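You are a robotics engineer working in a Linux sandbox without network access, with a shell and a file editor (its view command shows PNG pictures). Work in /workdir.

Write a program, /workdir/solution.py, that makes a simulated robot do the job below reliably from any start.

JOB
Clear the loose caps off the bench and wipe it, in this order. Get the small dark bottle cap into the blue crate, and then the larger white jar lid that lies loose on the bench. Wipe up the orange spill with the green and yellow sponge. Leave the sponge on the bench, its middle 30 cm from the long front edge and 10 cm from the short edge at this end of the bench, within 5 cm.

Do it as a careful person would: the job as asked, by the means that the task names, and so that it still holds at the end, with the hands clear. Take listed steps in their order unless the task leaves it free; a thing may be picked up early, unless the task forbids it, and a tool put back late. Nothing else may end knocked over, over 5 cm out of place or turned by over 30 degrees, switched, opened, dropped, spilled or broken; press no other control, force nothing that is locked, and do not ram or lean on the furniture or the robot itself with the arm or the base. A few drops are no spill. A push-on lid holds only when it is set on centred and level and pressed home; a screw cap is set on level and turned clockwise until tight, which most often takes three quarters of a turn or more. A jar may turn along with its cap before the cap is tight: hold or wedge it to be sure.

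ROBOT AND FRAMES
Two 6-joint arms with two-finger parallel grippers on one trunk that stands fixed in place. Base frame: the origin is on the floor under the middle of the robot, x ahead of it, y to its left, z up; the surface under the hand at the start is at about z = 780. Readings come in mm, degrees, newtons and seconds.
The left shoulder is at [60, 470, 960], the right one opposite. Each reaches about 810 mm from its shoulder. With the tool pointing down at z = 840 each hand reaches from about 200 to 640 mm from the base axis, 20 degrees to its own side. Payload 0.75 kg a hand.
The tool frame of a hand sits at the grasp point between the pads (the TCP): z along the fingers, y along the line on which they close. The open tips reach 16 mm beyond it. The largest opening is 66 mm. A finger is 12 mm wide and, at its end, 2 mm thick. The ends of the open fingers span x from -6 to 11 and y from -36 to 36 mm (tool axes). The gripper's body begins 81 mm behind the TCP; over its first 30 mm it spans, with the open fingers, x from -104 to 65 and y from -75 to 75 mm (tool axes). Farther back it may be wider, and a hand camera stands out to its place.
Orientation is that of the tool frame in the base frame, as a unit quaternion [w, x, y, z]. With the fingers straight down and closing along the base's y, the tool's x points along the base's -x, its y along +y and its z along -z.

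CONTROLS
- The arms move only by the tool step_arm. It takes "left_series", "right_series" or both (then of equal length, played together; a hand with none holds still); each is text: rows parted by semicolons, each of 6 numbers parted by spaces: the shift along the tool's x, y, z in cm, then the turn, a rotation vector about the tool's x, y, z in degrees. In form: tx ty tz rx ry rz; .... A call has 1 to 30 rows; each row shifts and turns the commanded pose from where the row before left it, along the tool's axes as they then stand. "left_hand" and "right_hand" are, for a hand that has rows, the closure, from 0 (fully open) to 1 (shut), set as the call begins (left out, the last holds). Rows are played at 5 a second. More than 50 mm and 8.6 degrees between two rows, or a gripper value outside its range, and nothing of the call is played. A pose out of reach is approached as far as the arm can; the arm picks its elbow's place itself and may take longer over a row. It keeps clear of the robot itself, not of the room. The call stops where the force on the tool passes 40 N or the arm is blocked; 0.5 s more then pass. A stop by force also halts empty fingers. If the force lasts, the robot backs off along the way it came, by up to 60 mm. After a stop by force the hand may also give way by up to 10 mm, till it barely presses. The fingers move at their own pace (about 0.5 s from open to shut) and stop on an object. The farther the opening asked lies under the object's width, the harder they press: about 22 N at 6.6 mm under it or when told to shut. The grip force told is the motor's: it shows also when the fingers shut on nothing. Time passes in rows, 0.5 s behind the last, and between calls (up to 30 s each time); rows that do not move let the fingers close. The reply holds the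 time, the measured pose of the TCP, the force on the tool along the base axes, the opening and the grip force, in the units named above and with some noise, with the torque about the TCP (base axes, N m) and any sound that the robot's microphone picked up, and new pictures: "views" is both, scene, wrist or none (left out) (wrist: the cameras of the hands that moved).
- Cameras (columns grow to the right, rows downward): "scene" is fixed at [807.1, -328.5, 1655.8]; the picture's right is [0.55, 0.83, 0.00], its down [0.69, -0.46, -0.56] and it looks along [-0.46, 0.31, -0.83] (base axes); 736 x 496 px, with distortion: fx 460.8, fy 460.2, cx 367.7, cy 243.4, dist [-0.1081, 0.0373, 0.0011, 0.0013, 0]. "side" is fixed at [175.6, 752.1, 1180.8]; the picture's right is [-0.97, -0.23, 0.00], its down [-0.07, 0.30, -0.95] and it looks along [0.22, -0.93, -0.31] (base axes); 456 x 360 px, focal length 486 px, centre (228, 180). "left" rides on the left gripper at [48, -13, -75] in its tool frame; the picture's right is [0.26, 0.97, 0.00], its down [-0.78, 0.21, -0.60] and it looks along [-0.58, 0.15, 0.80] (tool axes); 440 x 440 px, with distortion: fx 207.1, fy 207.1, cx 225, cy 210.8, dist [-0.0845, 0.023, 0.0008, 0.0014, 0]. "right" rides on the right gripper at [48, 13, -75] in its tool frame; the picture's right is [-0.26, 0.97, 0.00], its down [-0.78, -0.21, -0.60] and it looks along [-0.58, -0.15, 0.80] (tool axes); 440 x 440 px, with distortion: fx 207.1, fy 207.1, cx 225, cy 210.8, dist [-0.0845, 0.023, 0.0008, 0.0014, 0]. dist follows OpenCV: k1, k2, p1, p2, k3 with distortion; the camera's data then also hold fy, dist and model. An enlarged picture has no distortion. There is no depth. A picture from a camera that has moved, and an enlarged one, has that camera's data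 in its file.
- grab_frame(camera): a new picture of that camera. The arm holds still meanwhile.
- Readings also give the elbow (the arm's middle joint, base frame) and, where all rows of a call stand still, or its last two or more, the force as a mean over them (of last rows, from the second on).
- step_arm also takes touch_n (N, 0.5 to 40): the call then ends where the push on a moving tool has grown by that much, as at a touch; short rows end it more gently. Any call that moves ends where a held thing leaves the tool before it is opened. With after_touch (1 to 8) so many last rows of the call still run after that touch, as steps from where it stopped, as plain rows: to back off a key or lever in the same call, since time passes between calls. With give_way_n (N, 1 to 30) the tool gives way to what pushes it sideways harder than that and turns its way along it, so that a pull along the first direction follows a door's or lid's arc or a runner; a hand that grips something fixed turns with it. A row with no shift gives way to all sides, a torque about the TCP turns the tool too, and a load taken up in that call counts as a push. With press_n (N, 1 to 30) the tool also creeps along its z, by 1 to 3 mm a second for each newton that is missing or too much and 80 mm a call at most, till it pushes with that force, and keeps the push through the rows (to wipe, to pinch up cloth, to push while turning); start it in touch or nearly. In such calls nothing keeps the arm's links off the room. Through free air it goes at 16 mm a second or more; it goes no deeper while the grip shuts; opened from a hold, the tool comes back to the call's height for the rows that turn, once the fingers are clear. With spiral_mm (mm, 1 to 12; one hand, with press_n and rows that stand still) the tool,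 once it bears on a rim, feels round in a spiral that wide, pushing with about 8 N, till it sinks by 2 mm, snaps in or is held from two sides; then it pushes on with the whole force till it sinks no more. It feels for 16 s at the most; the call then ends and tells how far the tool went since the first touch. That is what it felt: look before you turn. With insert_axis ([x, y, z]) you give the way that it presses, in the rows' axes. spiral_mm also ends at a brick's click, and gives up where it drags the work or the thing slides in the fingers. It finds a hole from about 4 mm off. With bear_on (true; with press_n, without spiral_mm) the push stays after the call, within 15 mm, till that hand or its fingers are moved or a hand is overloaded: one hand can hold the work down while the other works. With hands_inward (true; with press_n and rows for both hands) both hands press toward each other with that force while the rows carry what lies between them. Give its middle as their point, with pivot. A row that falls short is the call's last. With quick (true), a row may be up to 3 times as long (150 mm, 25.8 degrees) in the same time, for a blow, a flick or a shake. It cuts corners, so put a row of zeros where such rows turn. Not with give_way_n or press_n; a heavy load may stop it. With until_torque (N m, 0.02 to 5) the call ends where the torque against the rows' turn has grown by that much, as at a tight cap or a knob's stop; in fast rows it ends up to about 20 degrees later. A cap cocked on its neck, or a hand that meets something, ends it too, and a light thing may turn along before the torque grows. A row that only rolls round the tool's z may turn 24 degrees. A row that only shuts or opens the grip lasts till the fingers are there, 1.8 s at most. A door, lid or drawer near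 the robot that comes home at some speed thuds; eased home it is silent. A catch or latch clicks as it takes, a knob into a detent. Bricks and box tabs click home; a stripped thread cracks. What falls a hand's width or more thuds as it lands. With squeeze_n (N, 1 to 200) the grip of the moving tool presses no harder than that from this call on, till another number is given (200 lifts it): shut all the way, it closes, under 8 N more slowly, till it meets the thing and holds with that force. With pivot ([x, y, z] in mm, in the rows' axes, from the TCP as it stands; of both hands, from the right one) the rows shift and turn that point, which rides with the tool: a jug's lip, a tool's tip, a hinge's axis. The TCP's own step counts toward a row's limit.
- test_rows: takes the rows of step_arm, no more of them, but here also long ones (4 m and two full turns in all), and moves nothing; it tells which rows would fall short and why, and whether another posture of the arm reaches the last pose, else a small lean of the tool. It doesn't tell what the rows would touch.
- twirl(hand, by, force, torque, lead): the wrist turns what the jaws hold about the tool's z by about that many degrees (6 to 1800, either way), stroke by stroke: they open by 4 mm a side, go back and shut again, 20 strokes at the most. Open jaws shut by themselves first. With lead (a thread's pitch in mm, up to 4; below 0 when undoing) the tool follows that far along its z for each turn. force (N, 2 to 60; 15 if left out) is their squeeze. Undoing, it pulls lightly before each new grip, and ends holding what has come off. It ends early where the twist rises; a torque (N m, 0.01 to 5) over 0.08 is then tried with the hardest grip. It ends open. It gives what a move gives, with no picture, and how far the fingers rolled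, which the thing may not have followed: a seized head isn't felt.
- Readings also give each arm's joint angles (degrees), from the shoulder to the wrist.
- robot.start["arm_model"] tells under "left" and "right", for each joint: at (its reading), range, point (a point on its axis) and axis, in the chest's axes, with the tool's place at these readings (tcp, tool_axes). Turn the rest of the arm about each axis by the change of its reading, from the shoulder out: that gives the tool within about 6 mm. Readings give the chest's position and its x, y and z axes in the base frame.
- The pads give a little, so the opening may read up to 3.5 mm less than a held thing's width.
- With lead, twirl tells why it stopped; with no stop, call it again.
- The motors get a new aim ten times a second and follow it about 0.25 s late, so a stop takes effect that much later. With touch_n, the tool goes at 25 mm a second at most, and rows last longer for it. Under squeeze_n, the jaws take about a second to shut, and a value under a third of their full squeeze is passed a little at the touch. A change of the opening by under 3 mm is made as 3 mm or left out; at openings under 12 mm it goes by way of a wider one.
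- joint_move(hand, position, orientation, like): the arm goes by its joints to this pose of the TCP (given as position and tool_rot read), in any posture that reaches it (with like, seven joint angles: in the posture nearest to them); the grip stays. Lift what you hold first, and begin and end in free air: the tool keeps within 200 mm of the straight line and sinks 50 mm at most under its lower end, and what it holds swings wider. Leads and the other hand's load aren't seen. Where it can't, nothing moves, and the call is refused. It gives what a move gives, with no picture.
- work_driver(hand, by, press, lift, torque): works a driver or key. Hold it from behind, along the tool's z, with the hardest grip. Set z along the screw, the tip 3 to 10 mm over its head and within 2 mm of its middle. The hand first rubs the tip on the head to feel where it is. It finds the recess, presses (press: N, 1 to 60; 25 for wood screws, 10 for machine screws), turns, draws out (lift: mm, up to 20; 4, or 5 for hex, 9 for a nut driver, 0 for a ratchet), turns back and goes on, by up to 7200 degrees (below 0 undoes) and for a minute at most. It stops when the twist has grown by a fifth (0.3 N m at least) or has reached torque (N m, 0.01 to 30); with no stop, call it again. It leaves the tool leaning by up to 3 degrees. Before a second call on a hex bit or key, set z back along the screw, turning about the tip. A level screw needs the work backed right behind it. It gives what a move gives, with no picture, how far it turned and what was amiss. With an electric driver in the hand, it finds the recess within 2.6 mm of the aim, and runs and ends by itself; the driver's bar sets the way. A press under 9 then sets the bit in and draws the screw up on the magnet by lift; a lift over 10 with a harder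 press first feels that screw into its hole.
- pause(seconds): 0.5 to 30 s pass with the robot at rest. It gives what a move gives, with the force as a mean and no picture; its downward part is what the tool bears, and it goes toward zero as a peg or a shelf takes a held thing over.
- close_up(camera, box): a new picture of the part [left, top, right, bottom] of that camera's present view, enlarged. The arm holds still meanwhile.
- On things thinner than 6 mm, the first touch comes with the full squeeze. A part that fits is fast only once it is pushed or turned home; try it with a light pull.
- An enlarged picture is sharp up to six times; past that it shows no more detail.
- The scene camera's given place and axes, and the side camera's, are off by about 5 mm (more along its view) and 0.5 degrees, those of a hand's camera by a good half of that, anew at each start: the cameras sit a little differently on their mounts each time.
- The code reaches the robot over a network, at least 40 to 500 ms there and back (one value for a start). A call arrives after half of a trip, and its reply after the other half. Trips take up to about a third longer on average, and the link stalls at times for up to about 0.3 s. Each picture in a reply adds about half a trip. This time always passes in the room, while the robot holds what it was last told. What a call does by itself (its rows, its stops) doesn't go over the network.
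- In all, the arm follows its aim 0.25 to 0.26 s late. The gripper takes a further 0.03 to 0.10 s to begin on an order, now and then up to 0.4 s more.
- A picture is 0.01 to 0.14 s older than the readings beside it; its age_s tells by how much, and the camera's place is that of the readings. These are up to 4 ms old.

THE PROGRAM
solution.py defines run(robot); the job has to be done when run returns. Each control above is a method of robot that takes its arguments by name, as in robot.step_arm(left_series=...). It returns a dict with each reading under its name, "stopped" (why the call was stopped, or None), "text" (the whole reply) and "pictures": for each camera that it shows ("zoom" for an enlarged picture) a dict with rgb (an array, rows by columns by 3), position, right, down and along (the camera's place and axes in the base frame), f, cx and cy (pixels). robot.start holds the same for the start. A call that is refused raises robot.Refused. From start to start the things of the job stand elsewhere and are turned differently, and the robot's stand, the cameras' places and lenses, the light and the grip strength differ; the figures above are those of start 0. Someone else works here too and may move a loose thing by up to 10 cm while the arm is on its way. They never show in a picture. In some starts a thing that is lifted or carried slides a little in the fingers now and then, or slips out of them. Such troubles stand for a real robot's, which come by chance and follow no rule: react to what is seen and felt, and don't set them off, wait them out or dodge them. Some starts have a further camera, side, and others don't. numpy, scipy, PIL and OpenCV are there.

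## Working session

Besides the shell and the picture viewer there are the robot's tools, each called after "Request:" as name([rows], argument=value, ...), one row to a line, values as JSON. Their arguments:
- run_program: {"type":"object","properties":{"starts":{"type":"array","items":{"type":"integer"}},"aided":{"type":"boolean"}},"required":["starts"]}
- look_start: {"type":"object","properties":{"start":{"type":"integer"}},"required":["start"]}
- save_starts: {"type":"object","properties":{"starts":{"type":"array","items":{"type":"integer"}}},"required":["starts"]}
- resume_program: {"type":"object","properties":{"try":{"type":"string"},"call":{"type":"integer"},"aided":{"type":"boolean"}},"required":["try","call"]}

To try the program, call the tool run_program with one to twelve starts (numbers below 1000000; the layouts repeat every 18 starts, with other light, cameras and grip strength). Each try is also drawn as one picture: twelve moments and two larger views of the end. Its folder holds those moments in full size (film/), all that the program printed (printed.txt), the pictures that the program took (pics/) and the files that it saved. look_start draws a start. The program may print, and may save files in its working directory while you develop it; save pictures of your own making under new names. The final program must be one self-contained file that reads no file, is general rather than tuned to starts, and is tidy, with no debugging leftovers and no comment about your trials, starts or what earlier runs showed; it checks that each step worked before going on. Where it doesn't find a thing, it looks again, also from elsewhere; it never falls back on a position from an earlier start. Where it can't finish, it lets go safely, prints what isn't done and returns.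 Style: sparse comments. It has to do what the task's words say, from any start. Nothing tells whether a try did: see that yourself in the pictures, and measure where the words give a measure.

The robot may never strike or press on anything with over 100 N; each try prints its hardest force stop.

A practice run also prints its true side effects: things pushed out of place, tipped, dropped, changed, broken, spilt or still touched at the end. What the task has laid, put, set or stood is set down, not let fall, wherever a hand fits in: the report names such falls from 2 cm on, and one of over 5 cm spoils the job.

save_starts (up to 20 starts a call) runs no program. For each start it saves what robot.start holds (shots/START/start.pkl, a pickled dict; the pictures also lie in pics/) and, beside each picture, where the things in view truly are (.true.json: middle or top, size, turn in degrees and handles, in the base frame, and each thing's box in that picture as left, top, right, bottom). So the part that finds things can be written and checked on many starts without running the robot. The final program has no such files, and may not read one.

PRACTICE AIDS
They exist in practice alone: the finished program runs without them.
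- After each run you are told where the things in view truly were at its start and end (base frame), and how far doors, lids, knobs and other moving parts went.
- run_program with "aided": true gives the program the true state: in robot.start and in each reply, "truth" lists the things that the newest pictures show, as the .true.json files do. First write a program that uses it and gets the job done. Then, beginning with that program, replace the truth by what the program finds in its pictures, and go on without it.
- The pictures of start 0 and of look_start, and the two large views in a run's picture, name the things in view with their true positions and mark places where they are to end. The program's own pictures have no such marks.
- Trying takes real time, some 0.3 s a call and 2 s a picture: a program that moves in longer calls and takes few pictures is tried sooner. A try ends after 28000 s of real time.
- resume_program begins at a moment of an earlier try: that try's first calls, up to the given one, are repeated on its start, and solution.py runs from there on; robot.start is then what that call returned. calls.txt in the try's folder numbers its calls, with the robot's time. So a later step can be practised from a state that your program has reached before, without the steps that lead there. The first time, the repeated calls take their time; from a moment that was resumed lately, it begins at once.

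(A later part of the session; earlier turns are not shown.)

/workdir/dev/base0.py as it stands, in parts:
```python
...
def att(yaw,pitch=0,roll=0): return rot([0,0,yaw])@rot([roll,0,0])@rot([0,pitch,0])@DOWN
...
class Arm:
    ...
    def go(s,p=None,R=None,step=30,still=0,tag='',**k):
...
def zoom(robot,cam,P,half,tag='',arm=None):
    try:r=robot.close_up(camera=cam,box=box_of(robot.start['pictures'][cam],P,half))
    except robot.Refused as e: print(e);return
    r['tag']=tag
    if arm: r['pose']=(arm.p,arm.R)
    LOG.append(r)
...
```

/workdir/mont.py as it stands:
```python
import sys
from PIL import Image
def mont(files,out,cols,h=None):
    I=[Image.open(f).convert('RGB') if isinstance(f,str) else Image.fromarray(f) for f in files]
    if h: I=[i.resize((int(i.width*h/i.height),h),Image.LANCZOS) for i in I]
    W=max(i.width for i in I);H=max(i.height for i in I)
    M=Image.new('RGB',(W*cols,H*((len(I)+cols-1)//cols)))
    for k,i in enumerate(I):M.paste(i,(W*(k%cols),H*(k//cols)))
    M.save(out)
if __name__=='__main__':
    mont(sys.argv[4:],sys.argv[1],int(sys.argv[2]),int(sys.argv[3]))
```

```bash
cd /workdir; python - <<'E'
import pickle
for s in (8,15):
    L=pickle.load(open(f'runs/003_start{s}/log.pkl','rb'))
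    for i,r in enumerate(L):
        x=[l for l in r['text'].split('\n') if not l.startswith(('t:','left_','right_','chest','left joints','right joints')) and 'times' not in l]
        if x: print(s,i,x,r.get('left_joint angles',r.get('right_joint angles')))
print([k for k in L[6]])
E
head -8 runs/003_start8/printed.txt
```

```text
8 7 ['right hand out of reach, approached as far as the arm can: row 9 (row 9: joint 5 at its end (1 is at the shoulder); short by 2.0 mm and 8.0 degrees)'] [20.4, -18.5, 0.0, 101.8, 0.3, 97.1, 20.5]
8 8 ['right hand out of reach, approached as far as the arm can: row 1 (row 1: joint 5 at its end (1 is at the shoulder); short by 2.0 mm and 6.0 degrees)'] [20.4, -18.5, 0.0, 101.8, 0.3, 97.1, 20.5]
8 9 ['right hand out of reach, approached as far as the arm can: row 1 (row 1: joint 5 at its end (1 is at the shoulder); short by 19.0 mm and 3.0 degrees)'] [20.4, -18.5, 0.0, 101.8, 0.3, 97.1, 20.5]
8 14 ['right hand out of reach, approached as far as the arm can: row 4 (row 4: joint 5 at its end (1 is at the shoulder); short by 6.0 mm and 0.0 degrees)'] [20.3, -18.7, 0.0, 101.8, 0.4, 97.1, 20.5]
8 20 ['left hand out of reach, approached as far as the arm can: row 11 (row 11: joint 5 at its end (1 is at the shoulder); short by 2.0 mm and 7.0 degrees)'] [47.2, 38.2, 0.0, 28.7, -1.2, 125.5, -55.8]
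8 33 ['left hand out of reach, approached as far as the arm can: row 3 (row 3: joint 6 at its end (1 is at the shoulder); short by 1.0 mm and 5.0 degrees)'] [34.8, 38.7, 0.0, 62.1, 15.1, 83.4, -175.1]
8 35 ['left hand out of reach, approached as far as the arm can: row 1 (row 1: joint 6 at its end (1 is at the shoulder); short by 1.0 mm and 7.0 degrees)'] [34.8, 38.7, 0.0, 62.0, 15.1, 83.5, -175.3]
15 2 ['right hand out of reach, approached as far as the arm can: row 5 (row 5: the arm is stretched; short by 29.0 mm and 0.0 degrees)'] [20.3, -17.9, 0.0, 101.3, 0.1, 97.2, 20.5]
15 7 ['right hand out of reach, approached as far as the arm can: row 3 (row 3: the arm is stretched; short by 2.0 mm and 8.0 degrees)'] [20.1, -18.2, 0.0, 101.6, 0.4, 97.3, 20.1]
15 8 ['right hand out of reach, approached as far as the arm can: row 1 (row 1: the arm is stretched; short by 2.0 mm and 6.0 degrees)'] [20.1, -18.2, 0.0, 101.6, 0.4, 97.3, 20.1]
15 9 ['right hand out of reach, approached as far as the arm can: row 1 (row 1: the arm is stretched; short by 29.0 mm and 4.0 degrees)'] [20.1, -18.2, 0.0, 101.6, 0.4, 97.3, 20.1]
15 14 ['right hand out of reach, approached as far as the arm can: row 4 (row 4: the arm is stretched; short by 25.0 mm and 0.0 degrees)'] [20.0, -18.4, 0.0, 101.7, 0.4, 97.2, 20.1]
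15 20 ['left hand out of reach, approached as far as the arm can: row 10 (row 10: the arm would meet the other arm; short by 0.0 mm and 8.0 degrees)'] [47.7, 36.3, 0.0, 31.7, -2.0, 123.2, -66.2]
15 21 ['left hand out of reach, approached as far as the arm can: row 1 (row 1: the arm would meet the other arm; short by 24.0 mm and 3.0 degrees)'] [47.7, 36.3, 0.0, 31.6, -2.0, 123.2, -66.1]
15 22 ['the right wrist leant on something, up to 6 N'] [41.4, 24.6, 0.0, 67.3, 6.6, 96.9, -69.0]
15 33 ['left hand out of reach, approached as far as the arm can: row 1 (row 1: joint 6 at its end (1 is at the shoulder); short by 1.0 mm and 3.0 degrees)'] [28.9, 41.4, 0.0, 44.9, 5.2, 102.6, -175.0]
15 35 ['left hand out of reach, approached as far as the arm can: row 1 (row 1: joint 6 at its end (1 is at the shoulder); short by 1.0 mm and 7.0 degrees)'] [29.0, 41.4, 0.0, 44.9, 5.2, 102.6, -175.1]
['stopped', 'text', 't', 'left_position', 'left_tool_rot', 'left_contact_force', 'left_mean force', 'left_moment', 'left_opening', 'left_grip_force', 'left_joint angles', 'left_elbow', 'right_position', 'right_tool_rot', 'right_contact_force', 'right_mean force', 'right_moment', 'right_opening', 'right_grip_force', 'right_joint angles', 'right_elbow', "right joints allow a turn about the tool's z of", 'chest position', 'chest axes', 'truth', 'pictures', 'cmd', 'tag']
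l  2.2 cmd [ 300.  380. 1100.] err [ 3.5 -2.9 -0.9] [-0.2  0.1  0. ] F [11.2 -4.6  5.8] o 66.1 0.0 
r cal 4.6 cmd [ 421. -131. 1080.] err [-2.1 -2.7  5.7] [ 0.5 -0.1 -0.3] F [-18.4 -17.1 -13.3] o 66.1 0.0 
r cal 7.4 cmd [ 421. -131. 1080.] err [-0.7 -1.   4.5] [ 0.5 -0.   0.3] F [-11.1 -10.2  -6.9] o 66.1 0.1 
r cal 11.6 cmd [ 421. -131. 1080.] err [-0.5 -0.7  2.6] [ 0.5  0.1 -0.3] F [-3.1 -2.4  0.1] o 66.1 0.0 
r cal 14.4 cmd [ 421. -131. 1080.] err [-0.7 -0.4  0.4] [ 0.3  0.2 -0. ] F [6.9 7.2 8.1] o 66.1 0.1 
r cal 17.2 cmd [ 421. -131. 1080.] err [-0.3  0.1  4.3] [ 0.6 -0.   0. ] F [1.2 1.3 4.5] o 66.1 0.1 
r cal 19.9 cmd [ 421. -131. 1080.] err [-0.4 -2.2  4. ] [ 5.9  4.6 30. ] F [ -8.8 -10.   -4.6] o 66.1 0.1 
r cal 20.9 cmd [ 421. -131. 1080.] err [-1.3 -2.4  2.5] [  8.9  -0.8 118.1] F [-5.5 -6.9 -3.4] o 66.1 0.1 
```

```bash
cd /workdir; cat > dev/col.py <<'E'
import json,pickle,numpy as np,cv2,sys
sys.path.insert(0,'.')
from mont import mont
np.set_printoptions(precision=2,suppress=True,linewidth=160)
crops=[]
for n in('scene','left','right'):
  for s in range(18):
    st=pickle.load(open(f'shots/{s}/start.pkl','rb'))
    c=st['pictures'][n];im=c['rgb']
    T=json.load(open(f'shots/{s}/pics/000_{n}.true.json'))['things']
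    for t in T:
        if t['name']=='lid' and t['size'][0]<40 and 'box' in t:
            b=t['box'];u,v=(b[0]+b[2])//2,(b[1]+b[3])//2;r=(b[2]-b[0])//2
            top=np.median(im[v-5:v,u-3:u+4].reshape(-1,3),0)
            a=np.linspace(0,6.28,40);ring=np.median(im[(v+1.9*r*np.sin(a)).astype(int),(u+1.9*r*np.cos(a)).astype(int)],0)
            d=np.log(top/ring)
            if s%2==0:print(n,s,top,ring,np.array([d[0]-d[1],d[2]-d[1],d[1]]))
            crops.append(cv2.resize(im[v-2*r:v+2*r,u-2*r:u+2*r],(90,90),interpolation=cv2.INTER_CUBIC))
mont(crops,'pics/a.png',18)
E
python dev/col.py
```

```text
scene 0 [93. 94. 83.] [137.5 126.  119. ] [-0.1  -0.07 -0.29]
scene 2 [107. 107.  94.] [159.5 146.5 138.5] [-0.09 -0.07 -0.31]
scene 4 [94. 96. 88.] [138. 129. 129.] [-0.09 -0.09 -0.3 ]
scene 6 [112. 109.  94.] [173.5 153.  144. ] [-0.1  -0.09 -0.34]
scene 8 [103. 102.  87.] [152.  138.  126.5] [-0.09 -0.07 -0.3 ]
scene 10 [95. 99. 88.] [144.5 136.  131. ] [-0.1  -0.08 -0.32]
scene 12 [93. 96. 86.] [134.5 128.  126.5] [-0.08 -0.1  -0.29]
scene 14 [87. 87. 80.] [126. 115. 109.] [-0.09 -0.03 -0.28]
scene 16 [97. 97. 89.] [139.5 126.5 121. ] [-0.1  -0.04 -0.27]
left 0 [152. 144. 130.] [186.5 166.  154. ] [-0.06 -0.03 -0.14]
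left 2 [152. 151. 142.] [190.  176.  169.5] [-0.07 -0.02 -0.15]
left 4 [156. 152. 140.] [190.5 174.  164.5] [-0.06 -0.03 -0.14]
left 6 [159. 154. 141.] [203.5 185.  174. ] [-0.06 -0.03 -0.18]
left 8 [133. 136. 128.] [161. 155. 149.] [-0.06 -0.02 -0.13]
left 10 [132. 136. 131.] [165.  159.5 156.5] [-0.06 -0.02 -0.16]
left 12 [135. 138. 131.] [156.5 150.  146. ] [-0.06 -0.03 -0.08]
left 14 [152. 155. 149.] [184.5 177.5 177. ] [-0.06 -0.04 -0.14]
left 16 [155. 160. 154.] [183.5 180.  175. ] [-0.05 -0.01 -0.12]
right 0 [140. 141. 133.] [161.  153.  147.5] [-0.06 -0.02 -0.08]
right 2 [128. 126. 117.] [155.5 146.  137. ] [-0.05 -0.01 -0.15]
right 4 [142. 142. 135.] [159.5 152.  148. ] [-0.05 -0.02 -0.07]
right 6 [134. 133. 123.] [164.  153.5 147. ] [-0.06 -0.03 -0.14]
right 8 [169. 166. 158.] [190.  177.  172.5] [-0.05 -0.02 -0.06]
right 10 [155. 157. 150.] [175. 169. 165.] [-0.05 -0.02 -0.07]
right 12 [139. 141. 132.] [155. 149. 143.] [-0.05 -0.02 -0.06]
right 14 [152. 156. 148.] [172.  166.  160.5] [-0.06 -0.02 -0.06]
right 16 [151. 152. 145.] [166.5 159.  155. ] [-0.05 -0.02 -0.05]
```

View /workdir/pics/a.png

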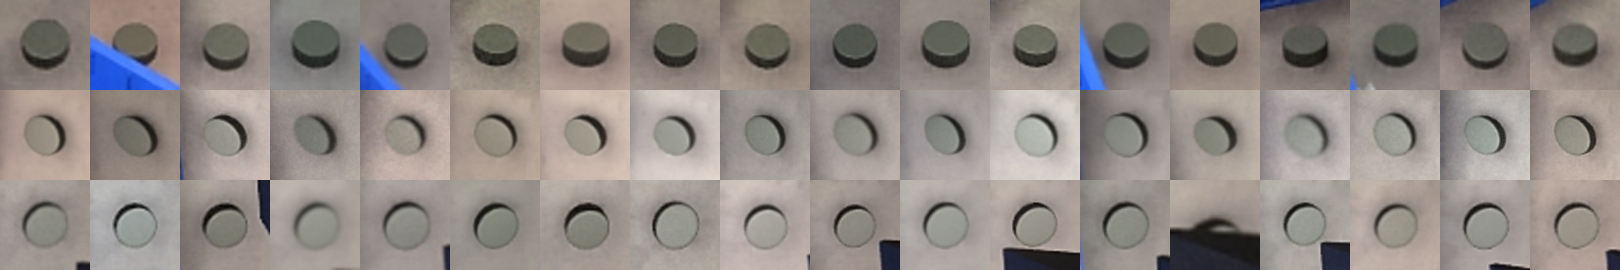

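```bash
cd /workdir; cat > dev/p1_geom.py <<'E'
"""Put the cap and the lid into the crate, wipe up the spill and lay the sponge in its place."""
import cv2
import numpy as np
from scipy import ndimage
from scipy.optimize import least_squares
from scipy.spatial.transform import Rotation

BENCH = 780.0
UP = np.array([0.0, 0.0, 1.0])
DOWN = np.diag([-1.0, 1.0, -1.0])

# The plan view of the bench: rows run along x, columns along y.
CELL = 2.0
ORIGIN = np.array([170.0, -520.0])
GRID = ORIGIN + CELL * np.stack(np.meshgrid(np.arange(330), np.arange(490), indexing="ij"), -1)


def norm(v):
    return np.linalg.norm(v, axis=-1)


def unit(v):
    return v / np.maximum(norm(v), 1e-9)[..., None]


def rot(vector):
    return Rotation.from_rotvec(vector, degrees=True).as_matrix()


def rotvec(matrix):
    return Rotation.from_matrix(matrix).as_rotvec(degrees=True)


def heading(degrees):
    a = np.radians(degrees)
    return np.stack([np.cos(a), np.sin(a)], -1)


def at(xy, z):
    xy = np.asarray(xy, float)[..., :2]
    return np.concatenate([xy, np.broadcast_to(z, xy.shape[:-1])[..., None]], -1)


class View:
    """A picture with its camera."""

    def __init__(self, picture):
        self.rgb = np.asarray(picture["rgb"], np.float32)
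        self.eye = np.array(picture["position"], float)
        axes = np.array([picture[k] for k in ("right", "down", "along")], float).T
        self.axes = Rotation.from_matrix(axes).as_matrix()
        self.focal = np.array([picture["f"], picture.get("fy", picture["f"])], float)
        self.centre = np.array([picture["cx"], picture["cy"]], float) - 0.5
        self.dist = np.array(picture.get("dist", np.zeros(5)), float)

    def distort(self, q):
        k1, k2, p1, p2, k3 = self.dist[:5]
        x, y = q[..., 0], q[..., 1]
        r2 = x * x + y * y
        gain = 1 + r2 * (k1 + r2 * (k2 + r2 * k3))
        return np.stack([x * gain + 2 * p1 * x * y + p2 * (r2 + 2 * x * x),
                         y * gain + p1 * (r2 + 2 * y * y) + 2 * p2 * x * y], -1)

    def project(self, points):
        q = (points - self.eye) @ self.axes
        flat = np.clip(q[..., :2] / np.maximum(q[..., 2:], 1e-3), -3, 3)
        return self.distort(flat) * self.focal + self.centre

    def rays(self, pixels):
        goal = (np.asarray(pixels, float) - self.centre) / self.focal
        q = goal
        for _ in range(10):
            q = q + goal - self.distort(q)
        return unit(at(q, 1.0)) @ self.axes.T

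    def on_plane(self, pixels, z):
        rays = self.rays(pixels)
        return self.eye + rays * (z - self.eye[2]) / rays[..., 2:]

    def plan(self, z, image=None):
        """The picture as seen from above, true for what lies at height z; NaN outside it."""
        return sample(self.rgb if image is None else image, self.project(at(GRID, z)))


def sample(image, pixels):
    pixels = pixels.astype(np.float32)
    return cv2.remap(image, pixels[..., 0], pixels[..., 1], cv2.INTER_LINEAR,
                     borderMode=cv2.BORDER_CONSTANT, borderValue=(np.nan,) * 4)
E
python - <<'E'
import sys,pickle;sys.path.insert(0,'dev')
from p1_geom import *
for s in (0,1,3,5,8,9,11,16,17):
    v=View(pickle.load(open(f'shots/{s}/start.pkl','rb'))['pictures']['scene'])
    P=v.plan(780);m=(np.log(P[...,0]/P[...,2])>.55)&(np.log(P[...,0]/P[...,1])>.25)&(np.abs(GRID[...,1]-80)<60)&(np.abs(GRID[...,0]-420)<80)
    print(s,GRID[m].mean(0),GRID[m].min(0),GRID[m].max(0),m.sum()*4)
E
cat > dev/e3.py <<'E'
import io,contextlib
def main(robot):
  with open('out.txt','w') as f, contextlib.redirect_stdout(f):
    L,R=Arm(robot,'left'),Arm(robot,'right')
    R.go([300,-330,1100],att(0))
    for yaw in (0,45,90,-45,-90,-135,-180):
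        L.go((330,230,930),att(yaw),still=2,views='wrist',tag='geo')
        zoom(robot,'side',L.p+[0,0,80],135,'geo',L)
    t=[t for t in robot.start['truth'] if 'sponge' in t['name']][0];c=np.array(t['centre']);K=np.array(t['corners'])[:,:2]
    e=min([K[1]-K[0],K[2]-K[1]],key=np.linalg.norm);yaw=(np.degrees(np.arctan2(e[1],e[0]))-90+135)%180-135
    A=att(yaw);L.go((330,230,930),att(-90))
    for z in (940,880,850,836):
        L.go((c[0],c[1],z),A,still=2,views='wrist',tag='sp')
    for i in range(2): L.go(L.cp+np.r_[c[:2]-L.p[:2],0],still=2,views='wrist',tag='sp')
    L.go(np.r_[L.cp[:2],803],step=5,still=2,views='wrist',tag='sp')
    zoom(robot,'side',L.p,90,'z')
    L.go(hand=0.25,still=5,views='wrist',tag='close')
    zoom(robot,'side',L.p,90,'z')
    L.go(hand=0.45,still=5,views='wrist',tag='close')
    zoom(robot,'side',L.p,90,'z')
    L.go(np.r_[L.cp[:2],860],step=10,still=2,views='wrist',tag='lift')
    A=att(0)
    L.go((340,90,860),A,still=2,views='wrist',tag='over')
    for z in (815,808,804,800,796): L.go((340,90,z),A,step=8,still=3,tag='down')
    zoom(robot,'side',L.p,90,'z')
    for x in (370,400,430,460,500):
        L.go((x,90,796),A,step=10,still=2,views='wrist',tag='wipe');zoom(robot,'side',[420,90,790],110,'z')
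    L.go((400,190,900),A,still=2,views='wrist',tag='off');zoom(robot,'side',[420,90,790],110,'z');zoom(robot,'scene',[420,90,790],110,'z')
E
cat dev/base0.py dev/e3.py > solution.py
```

```text
0 [418.58308458  75.30945274] [386.  32.] [450. 114.] 4020
1 [428.31578947  87.1615245 ] [394.  42.] [462. 128.] 4408
3 [428.82556591  70.7723036 ] [402.  32.] [456. 106.] 3004
5 [417.05040323  77.25604839] [384.  36.] [450. 116.] 3968
8 [409.04155125  82.15143121] [376.  38.] [442. 122.] 4332
9 [420.42205726  82.23966066] [388.  42.] [452. 120.] 3772
11 [420.39959637  91.63269425] [388.  50.] [452. 130.] 3964
16 [426.11145511  77.95252838] [394.  36.] [456. 118.] 3876
17 [410.88259109  65.76315789] [378.  24.] [442. 104.] 3952
<stdin>:5: RuntimeWarning: divide by zero encountered in log
<stdin>:5: RuntimeWarning: divide by zero encountered in divide
```

Request:
run_program(starts=[8], aided=true)

```text
start 8: the program ran to its end; ended at 72 s after 49 calls; force stops 0; side effects: none; picture: runs/004_start8/film.png
truly, at the start (base frame, mm): lid middle [350.0, -20.0, 788.0], turned -90.0 degrees; sample crate middle [421.0, -221.0, 830.0], turned -99.0 degrees; lid middle [490.0, -20.0, 787.0], turned -90.0 degrees; sponge middle [447.0, 179.0, 796.0]; lab bench middle [727.0, -1615.0, 390.0], turned -90.0 degrees; sample bag middle [505.0, -167.0, 845.0], turned -9.0 degrees; sample bag middle [509.0, -182.0, 848.0], turned -9.0 degrees; sample bag middle [498.0, -216.0, 845.0], turned -9.0 degrees; sample bag middle [512.0, -205.0, 841.0], turned -9.0 degrees; sample bag middle [500.0, -240.0, 837.0], turned -9.0 degrees; sample bag middle [504.0, -253.0, 842.0], turned -9.0 degrees; sample bag middle [489.0, -274.0, 836.0], turned -9.0 degrees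; drinking glass middle [639.0, 71.0, 838.0], turned -90.0 degrees; drink bottle middle [636.0, -121.0, 892.0], turned 173.0 degrees
truly, at the end (base frame, mm): lid middle [350.0, -20.0, 788.0], turned -90.0 degrees; sample crate middle [421.0, -221.0, 830.0], turned -99.0 degrees; lid middle [490.0, -20.0, 787.0], turned -90.0 degrees; sponge middle [442.0, 139.0, 796.0]; lab bench middle [727.0, -1615.0, 390.0], turned -90.0 degrees; drinking glass middle [639.0, 71.0, 838.0], turned -90.0 degrees; sample bag middle [489.0, -274.0, 836.0], turned -9.0 degrees; sample bag middle [504.0, -253.0, 842.0], turned -9.0 degrees; sample bag middle [500.0, -240.0, 837.0], turned -9.0 degrees; sample bag middle [498.0, -216.0, 845.0], turned -9.0 degrees; sample bag middle [512.0, -205.0, 841.0], turned -9.0 degrees; sample bag middle [338.0, -492.0, 783.0], turned 2.0 degrees; sample bag middle [509.0, -182.0, 848.0], turned -9.0 degrees; sample bag middle [505.0, -167.0, 845.0], turned -9.0 degrees; sample bag middle [411.0, -495.0, 783.0], turned 2.0 degrees; sample bag middle [382.0, -538.0, 790.0], turned -6.0 degrees
```

```bash
cd /workdir; tail -n +9 runs/004_start8/out.txt; python - <<'E'
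import pickle,numpy as np
from mont import mont
L=pickle.load(open('runs/004_start8/log.pkl','rb'))
ims=[list(r['pictures'].values())[0]['rgb'] for r in L if r.get('tag') in('sp',)]
z=[list(r['pictures'].values())[0]['rgb'] for r in L if r.get('tag') in('z',)]
mont([ims[0],ims[2],ims[5],ims[6],z[0],z[2],z[5],z[-2]],'pics/a.png',4,300)
E
```

```text
l  26.8 cmd [330. 230. 930.] err [-0.1 -0.1 -2.8] [ 0.1  0.4 -0.6] F [ 6.5 -5.2  0. ] o 66.1 0.2 
l sp 30.1 cmd [447. 179. 940.] err [-1.2  0.2  1.9] [-0.5 -0.2 -0.4] F [-15.9  11.1  -4. ] o 66.1 0.0 
l sp 31.7 cmd [447. 179. 880.] err [ 2.8 -2.7  7.5] [-0.7 -0.5 -0.3] F [ 3.2 -3.1  5.8] o 66.1 0.1 
l sp 33.1 cmd [447. 179. 850.] err [ 2.  -1.9  7.8] [-0.6 -0.5 -0.3] F [ 3.5 -3.   5.4] o 66.1 0.0 
l sp 34.5 cmd [447. 179. 836.] err [ 2.9 -2.3  7.5] [-0.7 -0.5 -0.3] F [ 3.9 -3.2  5.3] o 66.1 0.0 
l sp 35.9 cmd [444.1 181.3 836. ] err [ 2.  -1.8  1.8] [-0.5 -0.1 -0.3] F [ 6.9 -5.5  3.3] o 66.1 0.0 
l sp 37.3 cmd [445.  180.8 836. ] err [ 1.  -1.2  1.5] [-0.3 -0.1 -0.2] F [ 3.7 -1.9  2. ] o 66.1 0.0 
l sp 39.9 cmd [445.  180.8 803. ] err [ 2.7 -2.   8.7] [-0.7 -0.8 -0.3] F [ 4.5 -1.8  8.2] o 66.1 0.0 
l close 42.1 cmd [445.  180.8 803. ] err [ 2.3 -0.4  8.2] [-0.4 -0.7  0.2] F [0.9 0.2 6.9] o 49.6 4.0 stopped in row 4 (left hand): the held thing left the tool; the commanded pose is now the measured one
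l close 43.9 cmd [445.  180.8 803. ] err [2.3 0.  8.6] [-0.4 -0.4  0.2] F [-0.1  0.1  2.3] o 39.1 6.0 stopped in row 2 (left hand): the held thing left the tool; the commanded pose is now the measured one
l lift 46.6 cmd [445.  180.8 860. ] err [-1.4  2.9 -5.3] [0.6 0.7 0.2] F [-2.3  1.9 -8.8] o 34.8 2.1 
l over 48.8 cmd [340.  90. 860.] err [ 2.5  3.2 -1.5] [ 0.6 -0.1  0.3] F [ 4.  -4.8 -4.8] o 34.8 1.9 
l down 51.4 cmd [340.  90. 815.] err [ 6.8 -3.9 16.7] [-1.1 -1.5  0.3] F [ 2.9 -3.4  6.4] o 34.8 1.5 
l down 52.9 cmd [340.  90. 808.] err [ 6.6 -4.4 18.4] [-1.4 -1.6  0.2] F [ 3.3 -4.8  7.8] o 34.8 2.1 
l down 54.5 cmd [340.  90. 804.] err [ 6.  -4.6 19.6] [-1.6 -1.7  0.2] F [ 3.4 -5.3  8. ] o 34.8 2.6 
l down 56.0 cmd [340.  90. 800.] err [ 6.5 -5.1 20.8] [-1.7 -1.8  0.2] F [ 2.3 -5.   9.1] o 34.8 2.3 
l down 57.5 cmd [340.  90. 796.] err [ 6.1 -6.4 20.7] [-1.8 -1.9  0.2] F [ 1.6 -3.4 10.2] o 34.8 1.9 
l wipe 59.5 cmd [370.  90. 796.] err [-0.9 -7.2 18.6] [-1.5 -1.4  0.2] F [-14.3  10.7   7.1] o 34.5 1.3 
l wipe 61.6 cmd [400.  90. 796.] err [-2.4 -5.7 18.2] [-1.3 -1.3  0.2] F [-15.9  12.4   7. ] o 34.5 1.4 
l wipe 63.7 cmd [430.  90. 796.] err [-1.  -4.8 19.2] [-1.3 -1.3  0.3] F [-17.2  13.6   6.3] o 34.5 1.6 
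l wipe 65.8 cmd [460.  90. 796.] err [ 0.1 -4.8 19.2] [-1.3 -1.3  0.2] F [-19.5  14.9   6.1] o 34.5 1.2 
l wipe 68.1 cmd [500.  90. 796.] err [-0.1 -5.9 20. ] [-1.1 -1.3  0.3] F [-23.6  17.7   5.2] o 34.5 1.4 
l off 70.8 cmd [400. 190. 900.] err [-1.   0.7 -0.3] [0.3 0.2 0.2] F [ 13.5 -11.9  -0.8] o 34.8 0.0 
```

View /workdir/pics/a.png

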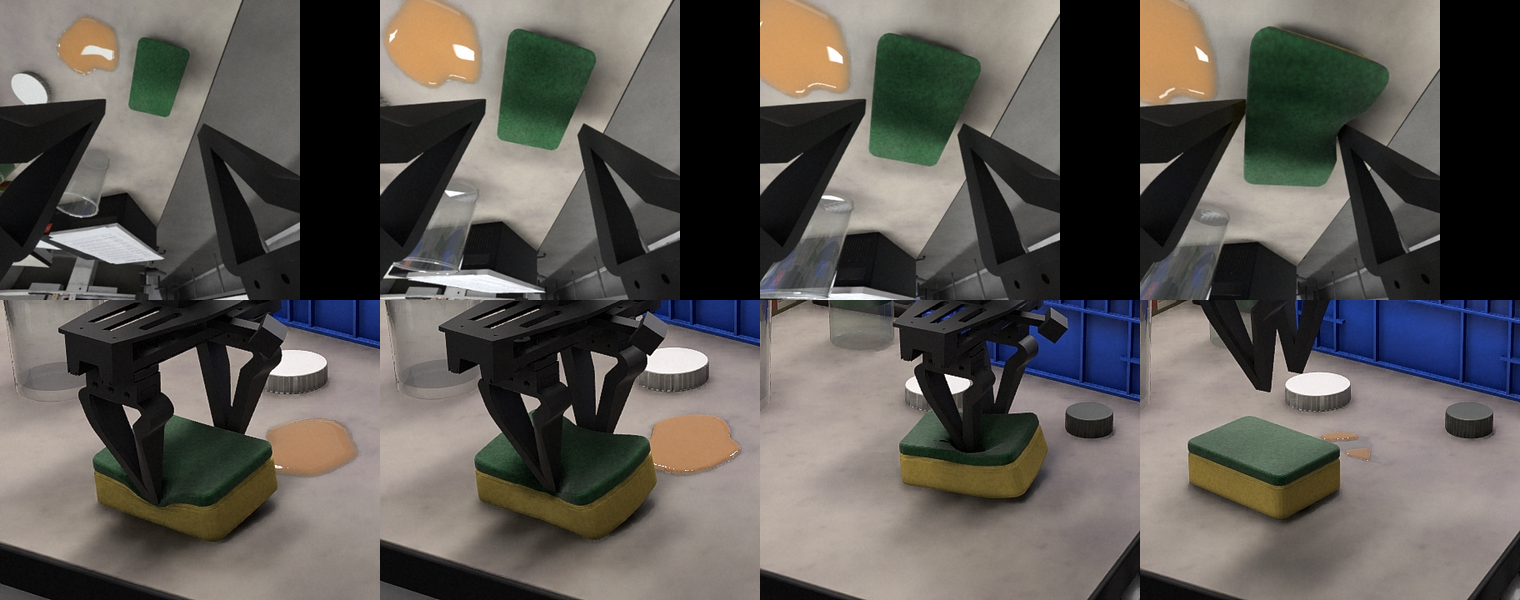

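```bash
cd /workdir; cat > dev/t_plan.py <<'E'
import sys,pickle;sys.path[:0]=['dev','.']
from p1_geom import *
from mont import mont
o=[]
for s,n,z in [(3,'scene',780),(3,'right',780),(3,'left',780),(1,'scene',780),(14,'scene',780),(7,'right',780)]:
    v=View(pickle.load(open(f'shots/{s}/start.pkl','rb'))['pictures'][n])
    o.append(np.nan_to_num(v.plan(z)).astype('uint8'))
mont(o,'pics/a.png',3)
E
python dev/t_plan.py; python - <<'E'
import sys,pickle;sys.path[:0]=['dev','.']
from p1_geom import *
from mont import mont
L=pickle.load(open('runs/004_start8/log.pkl','rb'))
o=[]
for r in L:
    if r.get('tag')=='geo' and 'pose' in r:
        v=View(r['pictures']['zoom']);p,R=r['pose']
        im=((v.rgb/255)**.5*255).astype('uint8');im=cv2.resize(im,None,fx=2,fy=2,interpolation=cv2.INTER_CUBIC)
        o.append(im[:,110:800])
mont([o[0],o[2],o[4]],'pics/b.png',3)
E
```

```text
(no output)
```

View /workdir/pics/a.png

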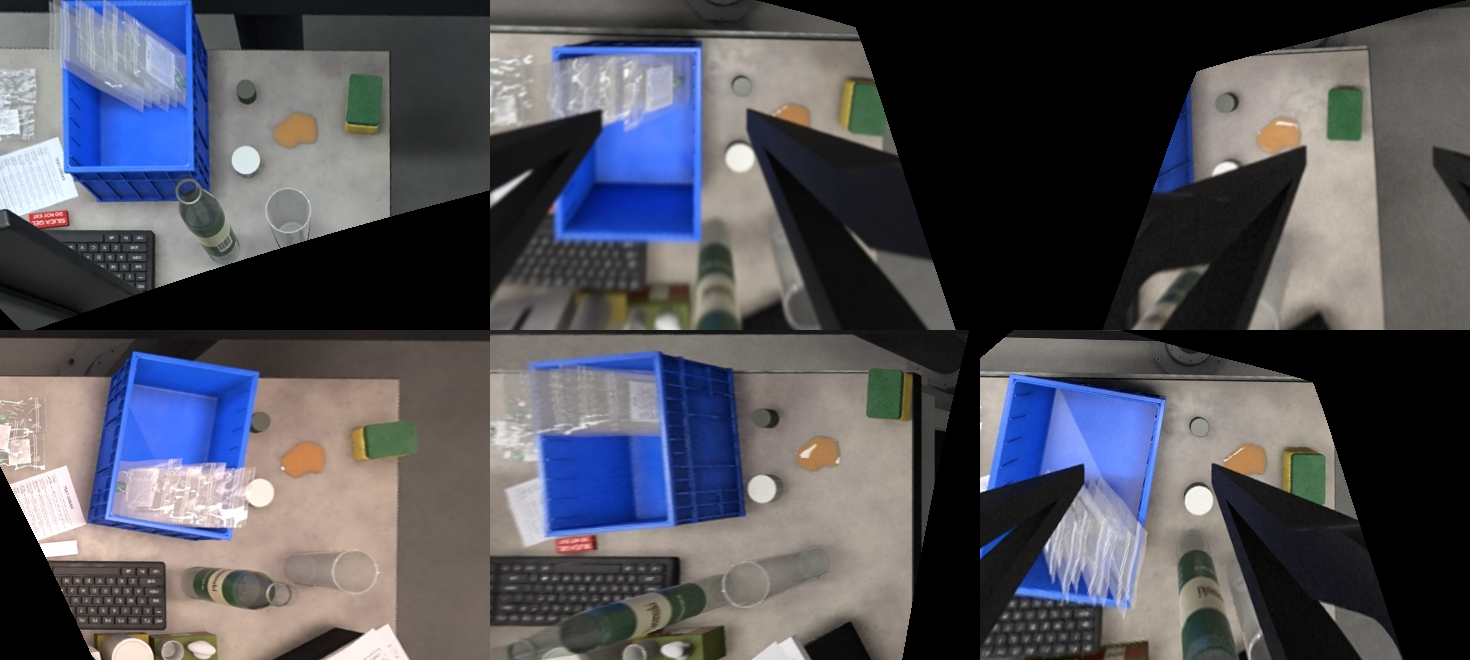

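View /workdir/pics/b.png

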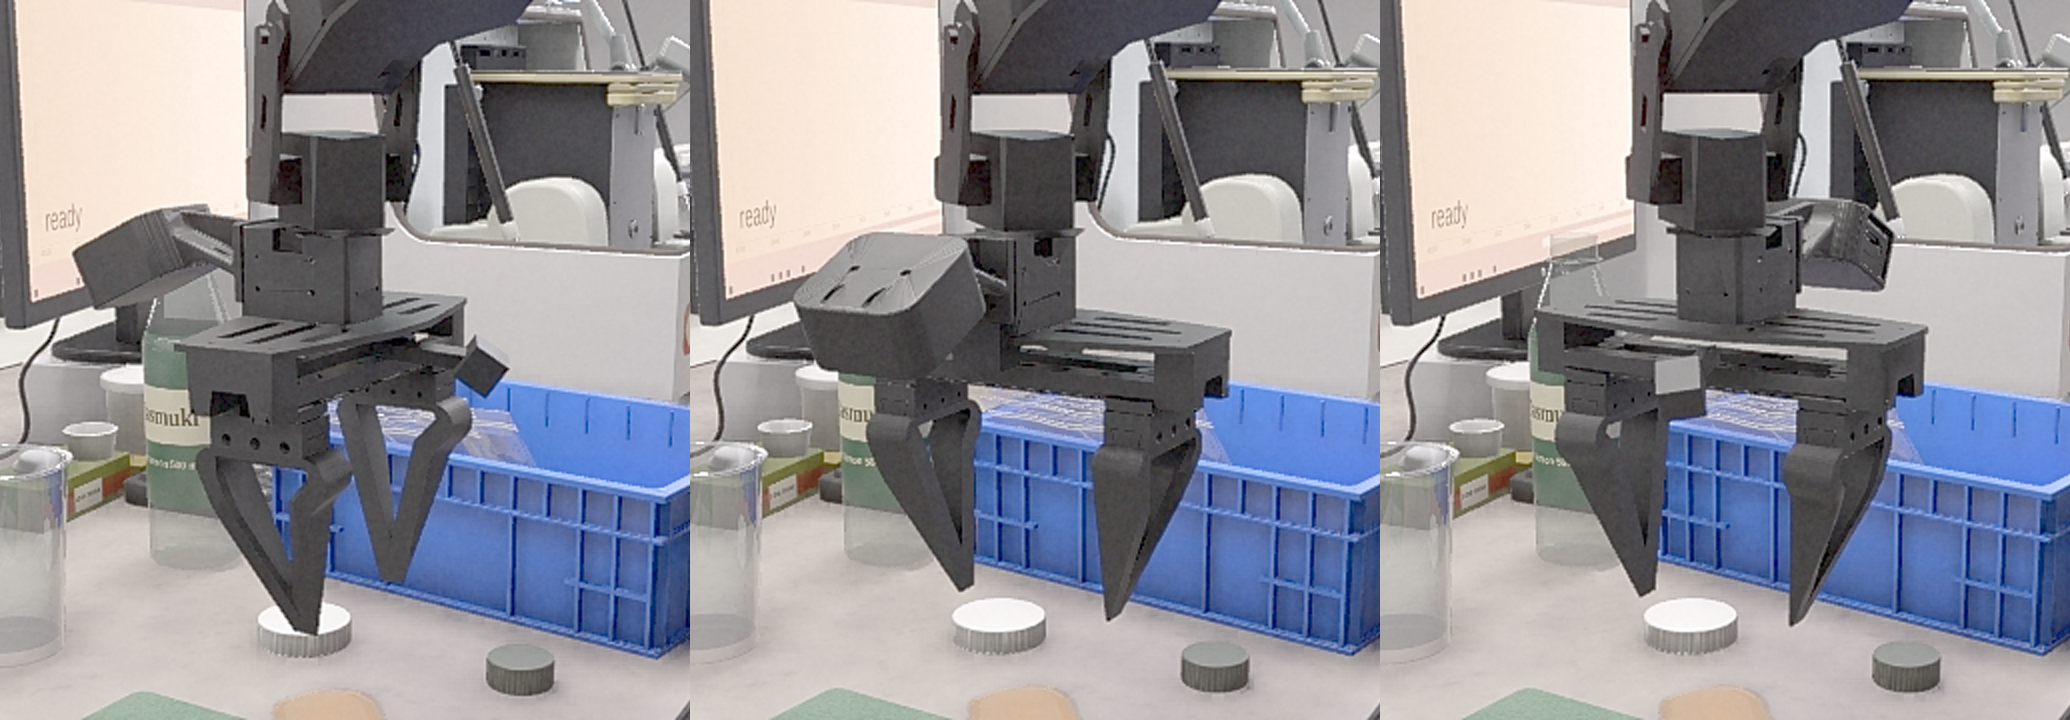

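```bash
cd /workdir; cat > dev/t_geo.py <<'E'
import sys,pickle;sys.path[:0]=['dev','.']
from p1_geom import *
from mont import mont
np.set_printoptions(precision=1,suppress=True,linewidth=160)
L=[r for r in pickle.load(open('runs/004_start8/log.pkl','rb')) if r.get('tag')=='geo' and 'pose' in r]
V=[(View(r['pictures']['zoom']),*r['pose']) for r in (L[0],L[2],L[4])]
obs={'tip+':[(312,634),(1111,620),(1646,595)],'tip-':[(393,583),(966,590),(1793,624)],
'rail+,-x':[(188,411),(1203,400),None],'rail+,+x':[(272,425),(1229,395),(1536,370)],'rail-,+x':[None,None,(1890,398)],'rail-,-x':[None,None,(1924,392)],
'top+,-x':[(175,346),(1195,347),None],'top+,+x':[(272,354),(1231,329),(1536,309)],
'd405 low+':[(98,309),(905,377),None],'d405 low-':[None,(815,368),(1884,290)],'d405 out+':[(74,250),(905,318),None],'d405 out-':[None,(795,305),(1893,235)],'cube':[(483,399),None,(1680,420)]}
K=list(obs)
def res(x):
    r=[];P=x[9:].reshape(-1,3)
    for k,X in zip(K,P):
        for i,o in enumerate(obs[k]):
            if o:
                v,p,R=V[i];u=v.project(rot(x[:3])@R@rot(x[6:9])@X+p+x[3:6]);r+=list(u-(np.array(o)+[110-690*i,0])/2)
    r+=list((P[0]-[0,34,16])*3)+list((P[1]-[0,-34,16])*3)+[P[2,1]-75,P[3,1]-75,P[4,1]+75,P[5,1]+75,P[2,2]-P[3,2],P[2,2]-P[4,2],P[2,2]-P[5,2],P[2,0]-P[5,0],P[3,0]-P[4,0],P[6,2]-P[7,2]]
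    return np.r_[r,x[:9]/8]
o=least_squares(res,np.zeros(9+3*len(K)),loss='soft_l1');print(o.x[:9],np.abs(o.fun).max())
for k,X in zip(K,o.x[9:].reshape(-1,3)):print(k,X)
E
python dev/t_geo.py
```

```text
[-0.3 -0.7 -0.9  2.4 -0.4 -2.4 -0.2  5.5  0.3] 5.191165029456215
tip+ [ 0.2 33.9 16. ]
tip- [  0.4 -33.9  16. ]
rail+,-x [ -7.4  77.2 -77.2]
rail+,+x [ 23.4  74.3 -72.1]
rail-,+x [ 23.3 -75.  -77.5]
rail-,-x [ -7.4 -75.  -76.8]
top+,-x [-10.8  76.6 -99. ]
top+,+x [ 25.9  73.7 -95.9]
d405 low+ [ -92.8   16.1 -106. ]
d405 low- [ -92.5  -19.5 -105.6]
d405 out+ [ -97.4   21.5 -127.4]
d405 out- [ -99.8  -18.6 -128.4]
cube [ 59.  -12.9 -66. ]
```

```bash
cd /workdir; cat > dev/t_tip.py <<'E'
import sys,pickle;sys.path[:0]=['dev','.']
from p1_geom import *
from mont import mont
np.set_printoptions(precision=1,suppress=True,linewidth=160)
# mean finger silhouette on the planes y=+-33 of the tool frame, near finger and far finger
G=np.stack(np.meshgrid(np.arange(-30,30,.125),np.arange(-35,25,.125)),-1)
acc={'near':[],'far':[]};full=[]
for s in range(18):
    st=pickle.load(open(f'shots/{s}/start.pkl','rb'))
    for n,sg in(('left',-1),('right',1)):
        v=View(st['pictures'][n]);R=Rotation.from_quat(np.roll(st[n+'_tool_rot'],-1)).as_matrix();p=np.array(st[n+'_position'])
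        if s<2:print(n,(v.eye-p)@R,(R.T@v.axes).round(3).tolist())
        if n=='left':full.append(v.rgb)
        for k,y in(('near',33*sg),('far',-33*sg)):
            P=np.stack([G[...,0],G[...,0]*0+y,G[...,1]],-1)@R.T+p
            im=sample(v.rgb,v.project(P));acc[k].append(im)
o=[]
for k in acc:
    im=np.nan_to_num(np.nanmean(acc[k],0));im=((im/255)**.6*255).astype('uint8').copy()
    for x in range(-30,30,5):
        for z in range(-35,25,5): cv2.circle(im,((x+30)*8,(z+35)*8),3 if x==0 and z==0 else 1,(255,0,0),-1)
    o.append(im)
o.append(((np.mean(full,0)/255)**.6*255).astype('uint8'))
mont(o,'pics/a.png',3)
E
python dev/t_tip.py
```

```text
left [ 48.1 -12.9 -73.8] [[0.255, -0.776, -0.577], [0.967, 0.203, 0.154], [-0.002, -0.598, 0.802]]
right [ 48.1  13.1 -74.7] [[-0.258, -0.775, -0.577], [0.966, -0.207, -0.154], [0.0, -0.598, 0.802]]
left [ 48.  -12.6 -74. ] [[0.255, -0.777, -0.576], [0.967, 0.205, 0.152], [0.0, -0.596, 0.803]]
right [ 48.9  12.7 -74.7] [[-0.257, -0.775, -0.577], [0.966, -0.206, -0.154], [0.001, -0.597, 0.802]]
```

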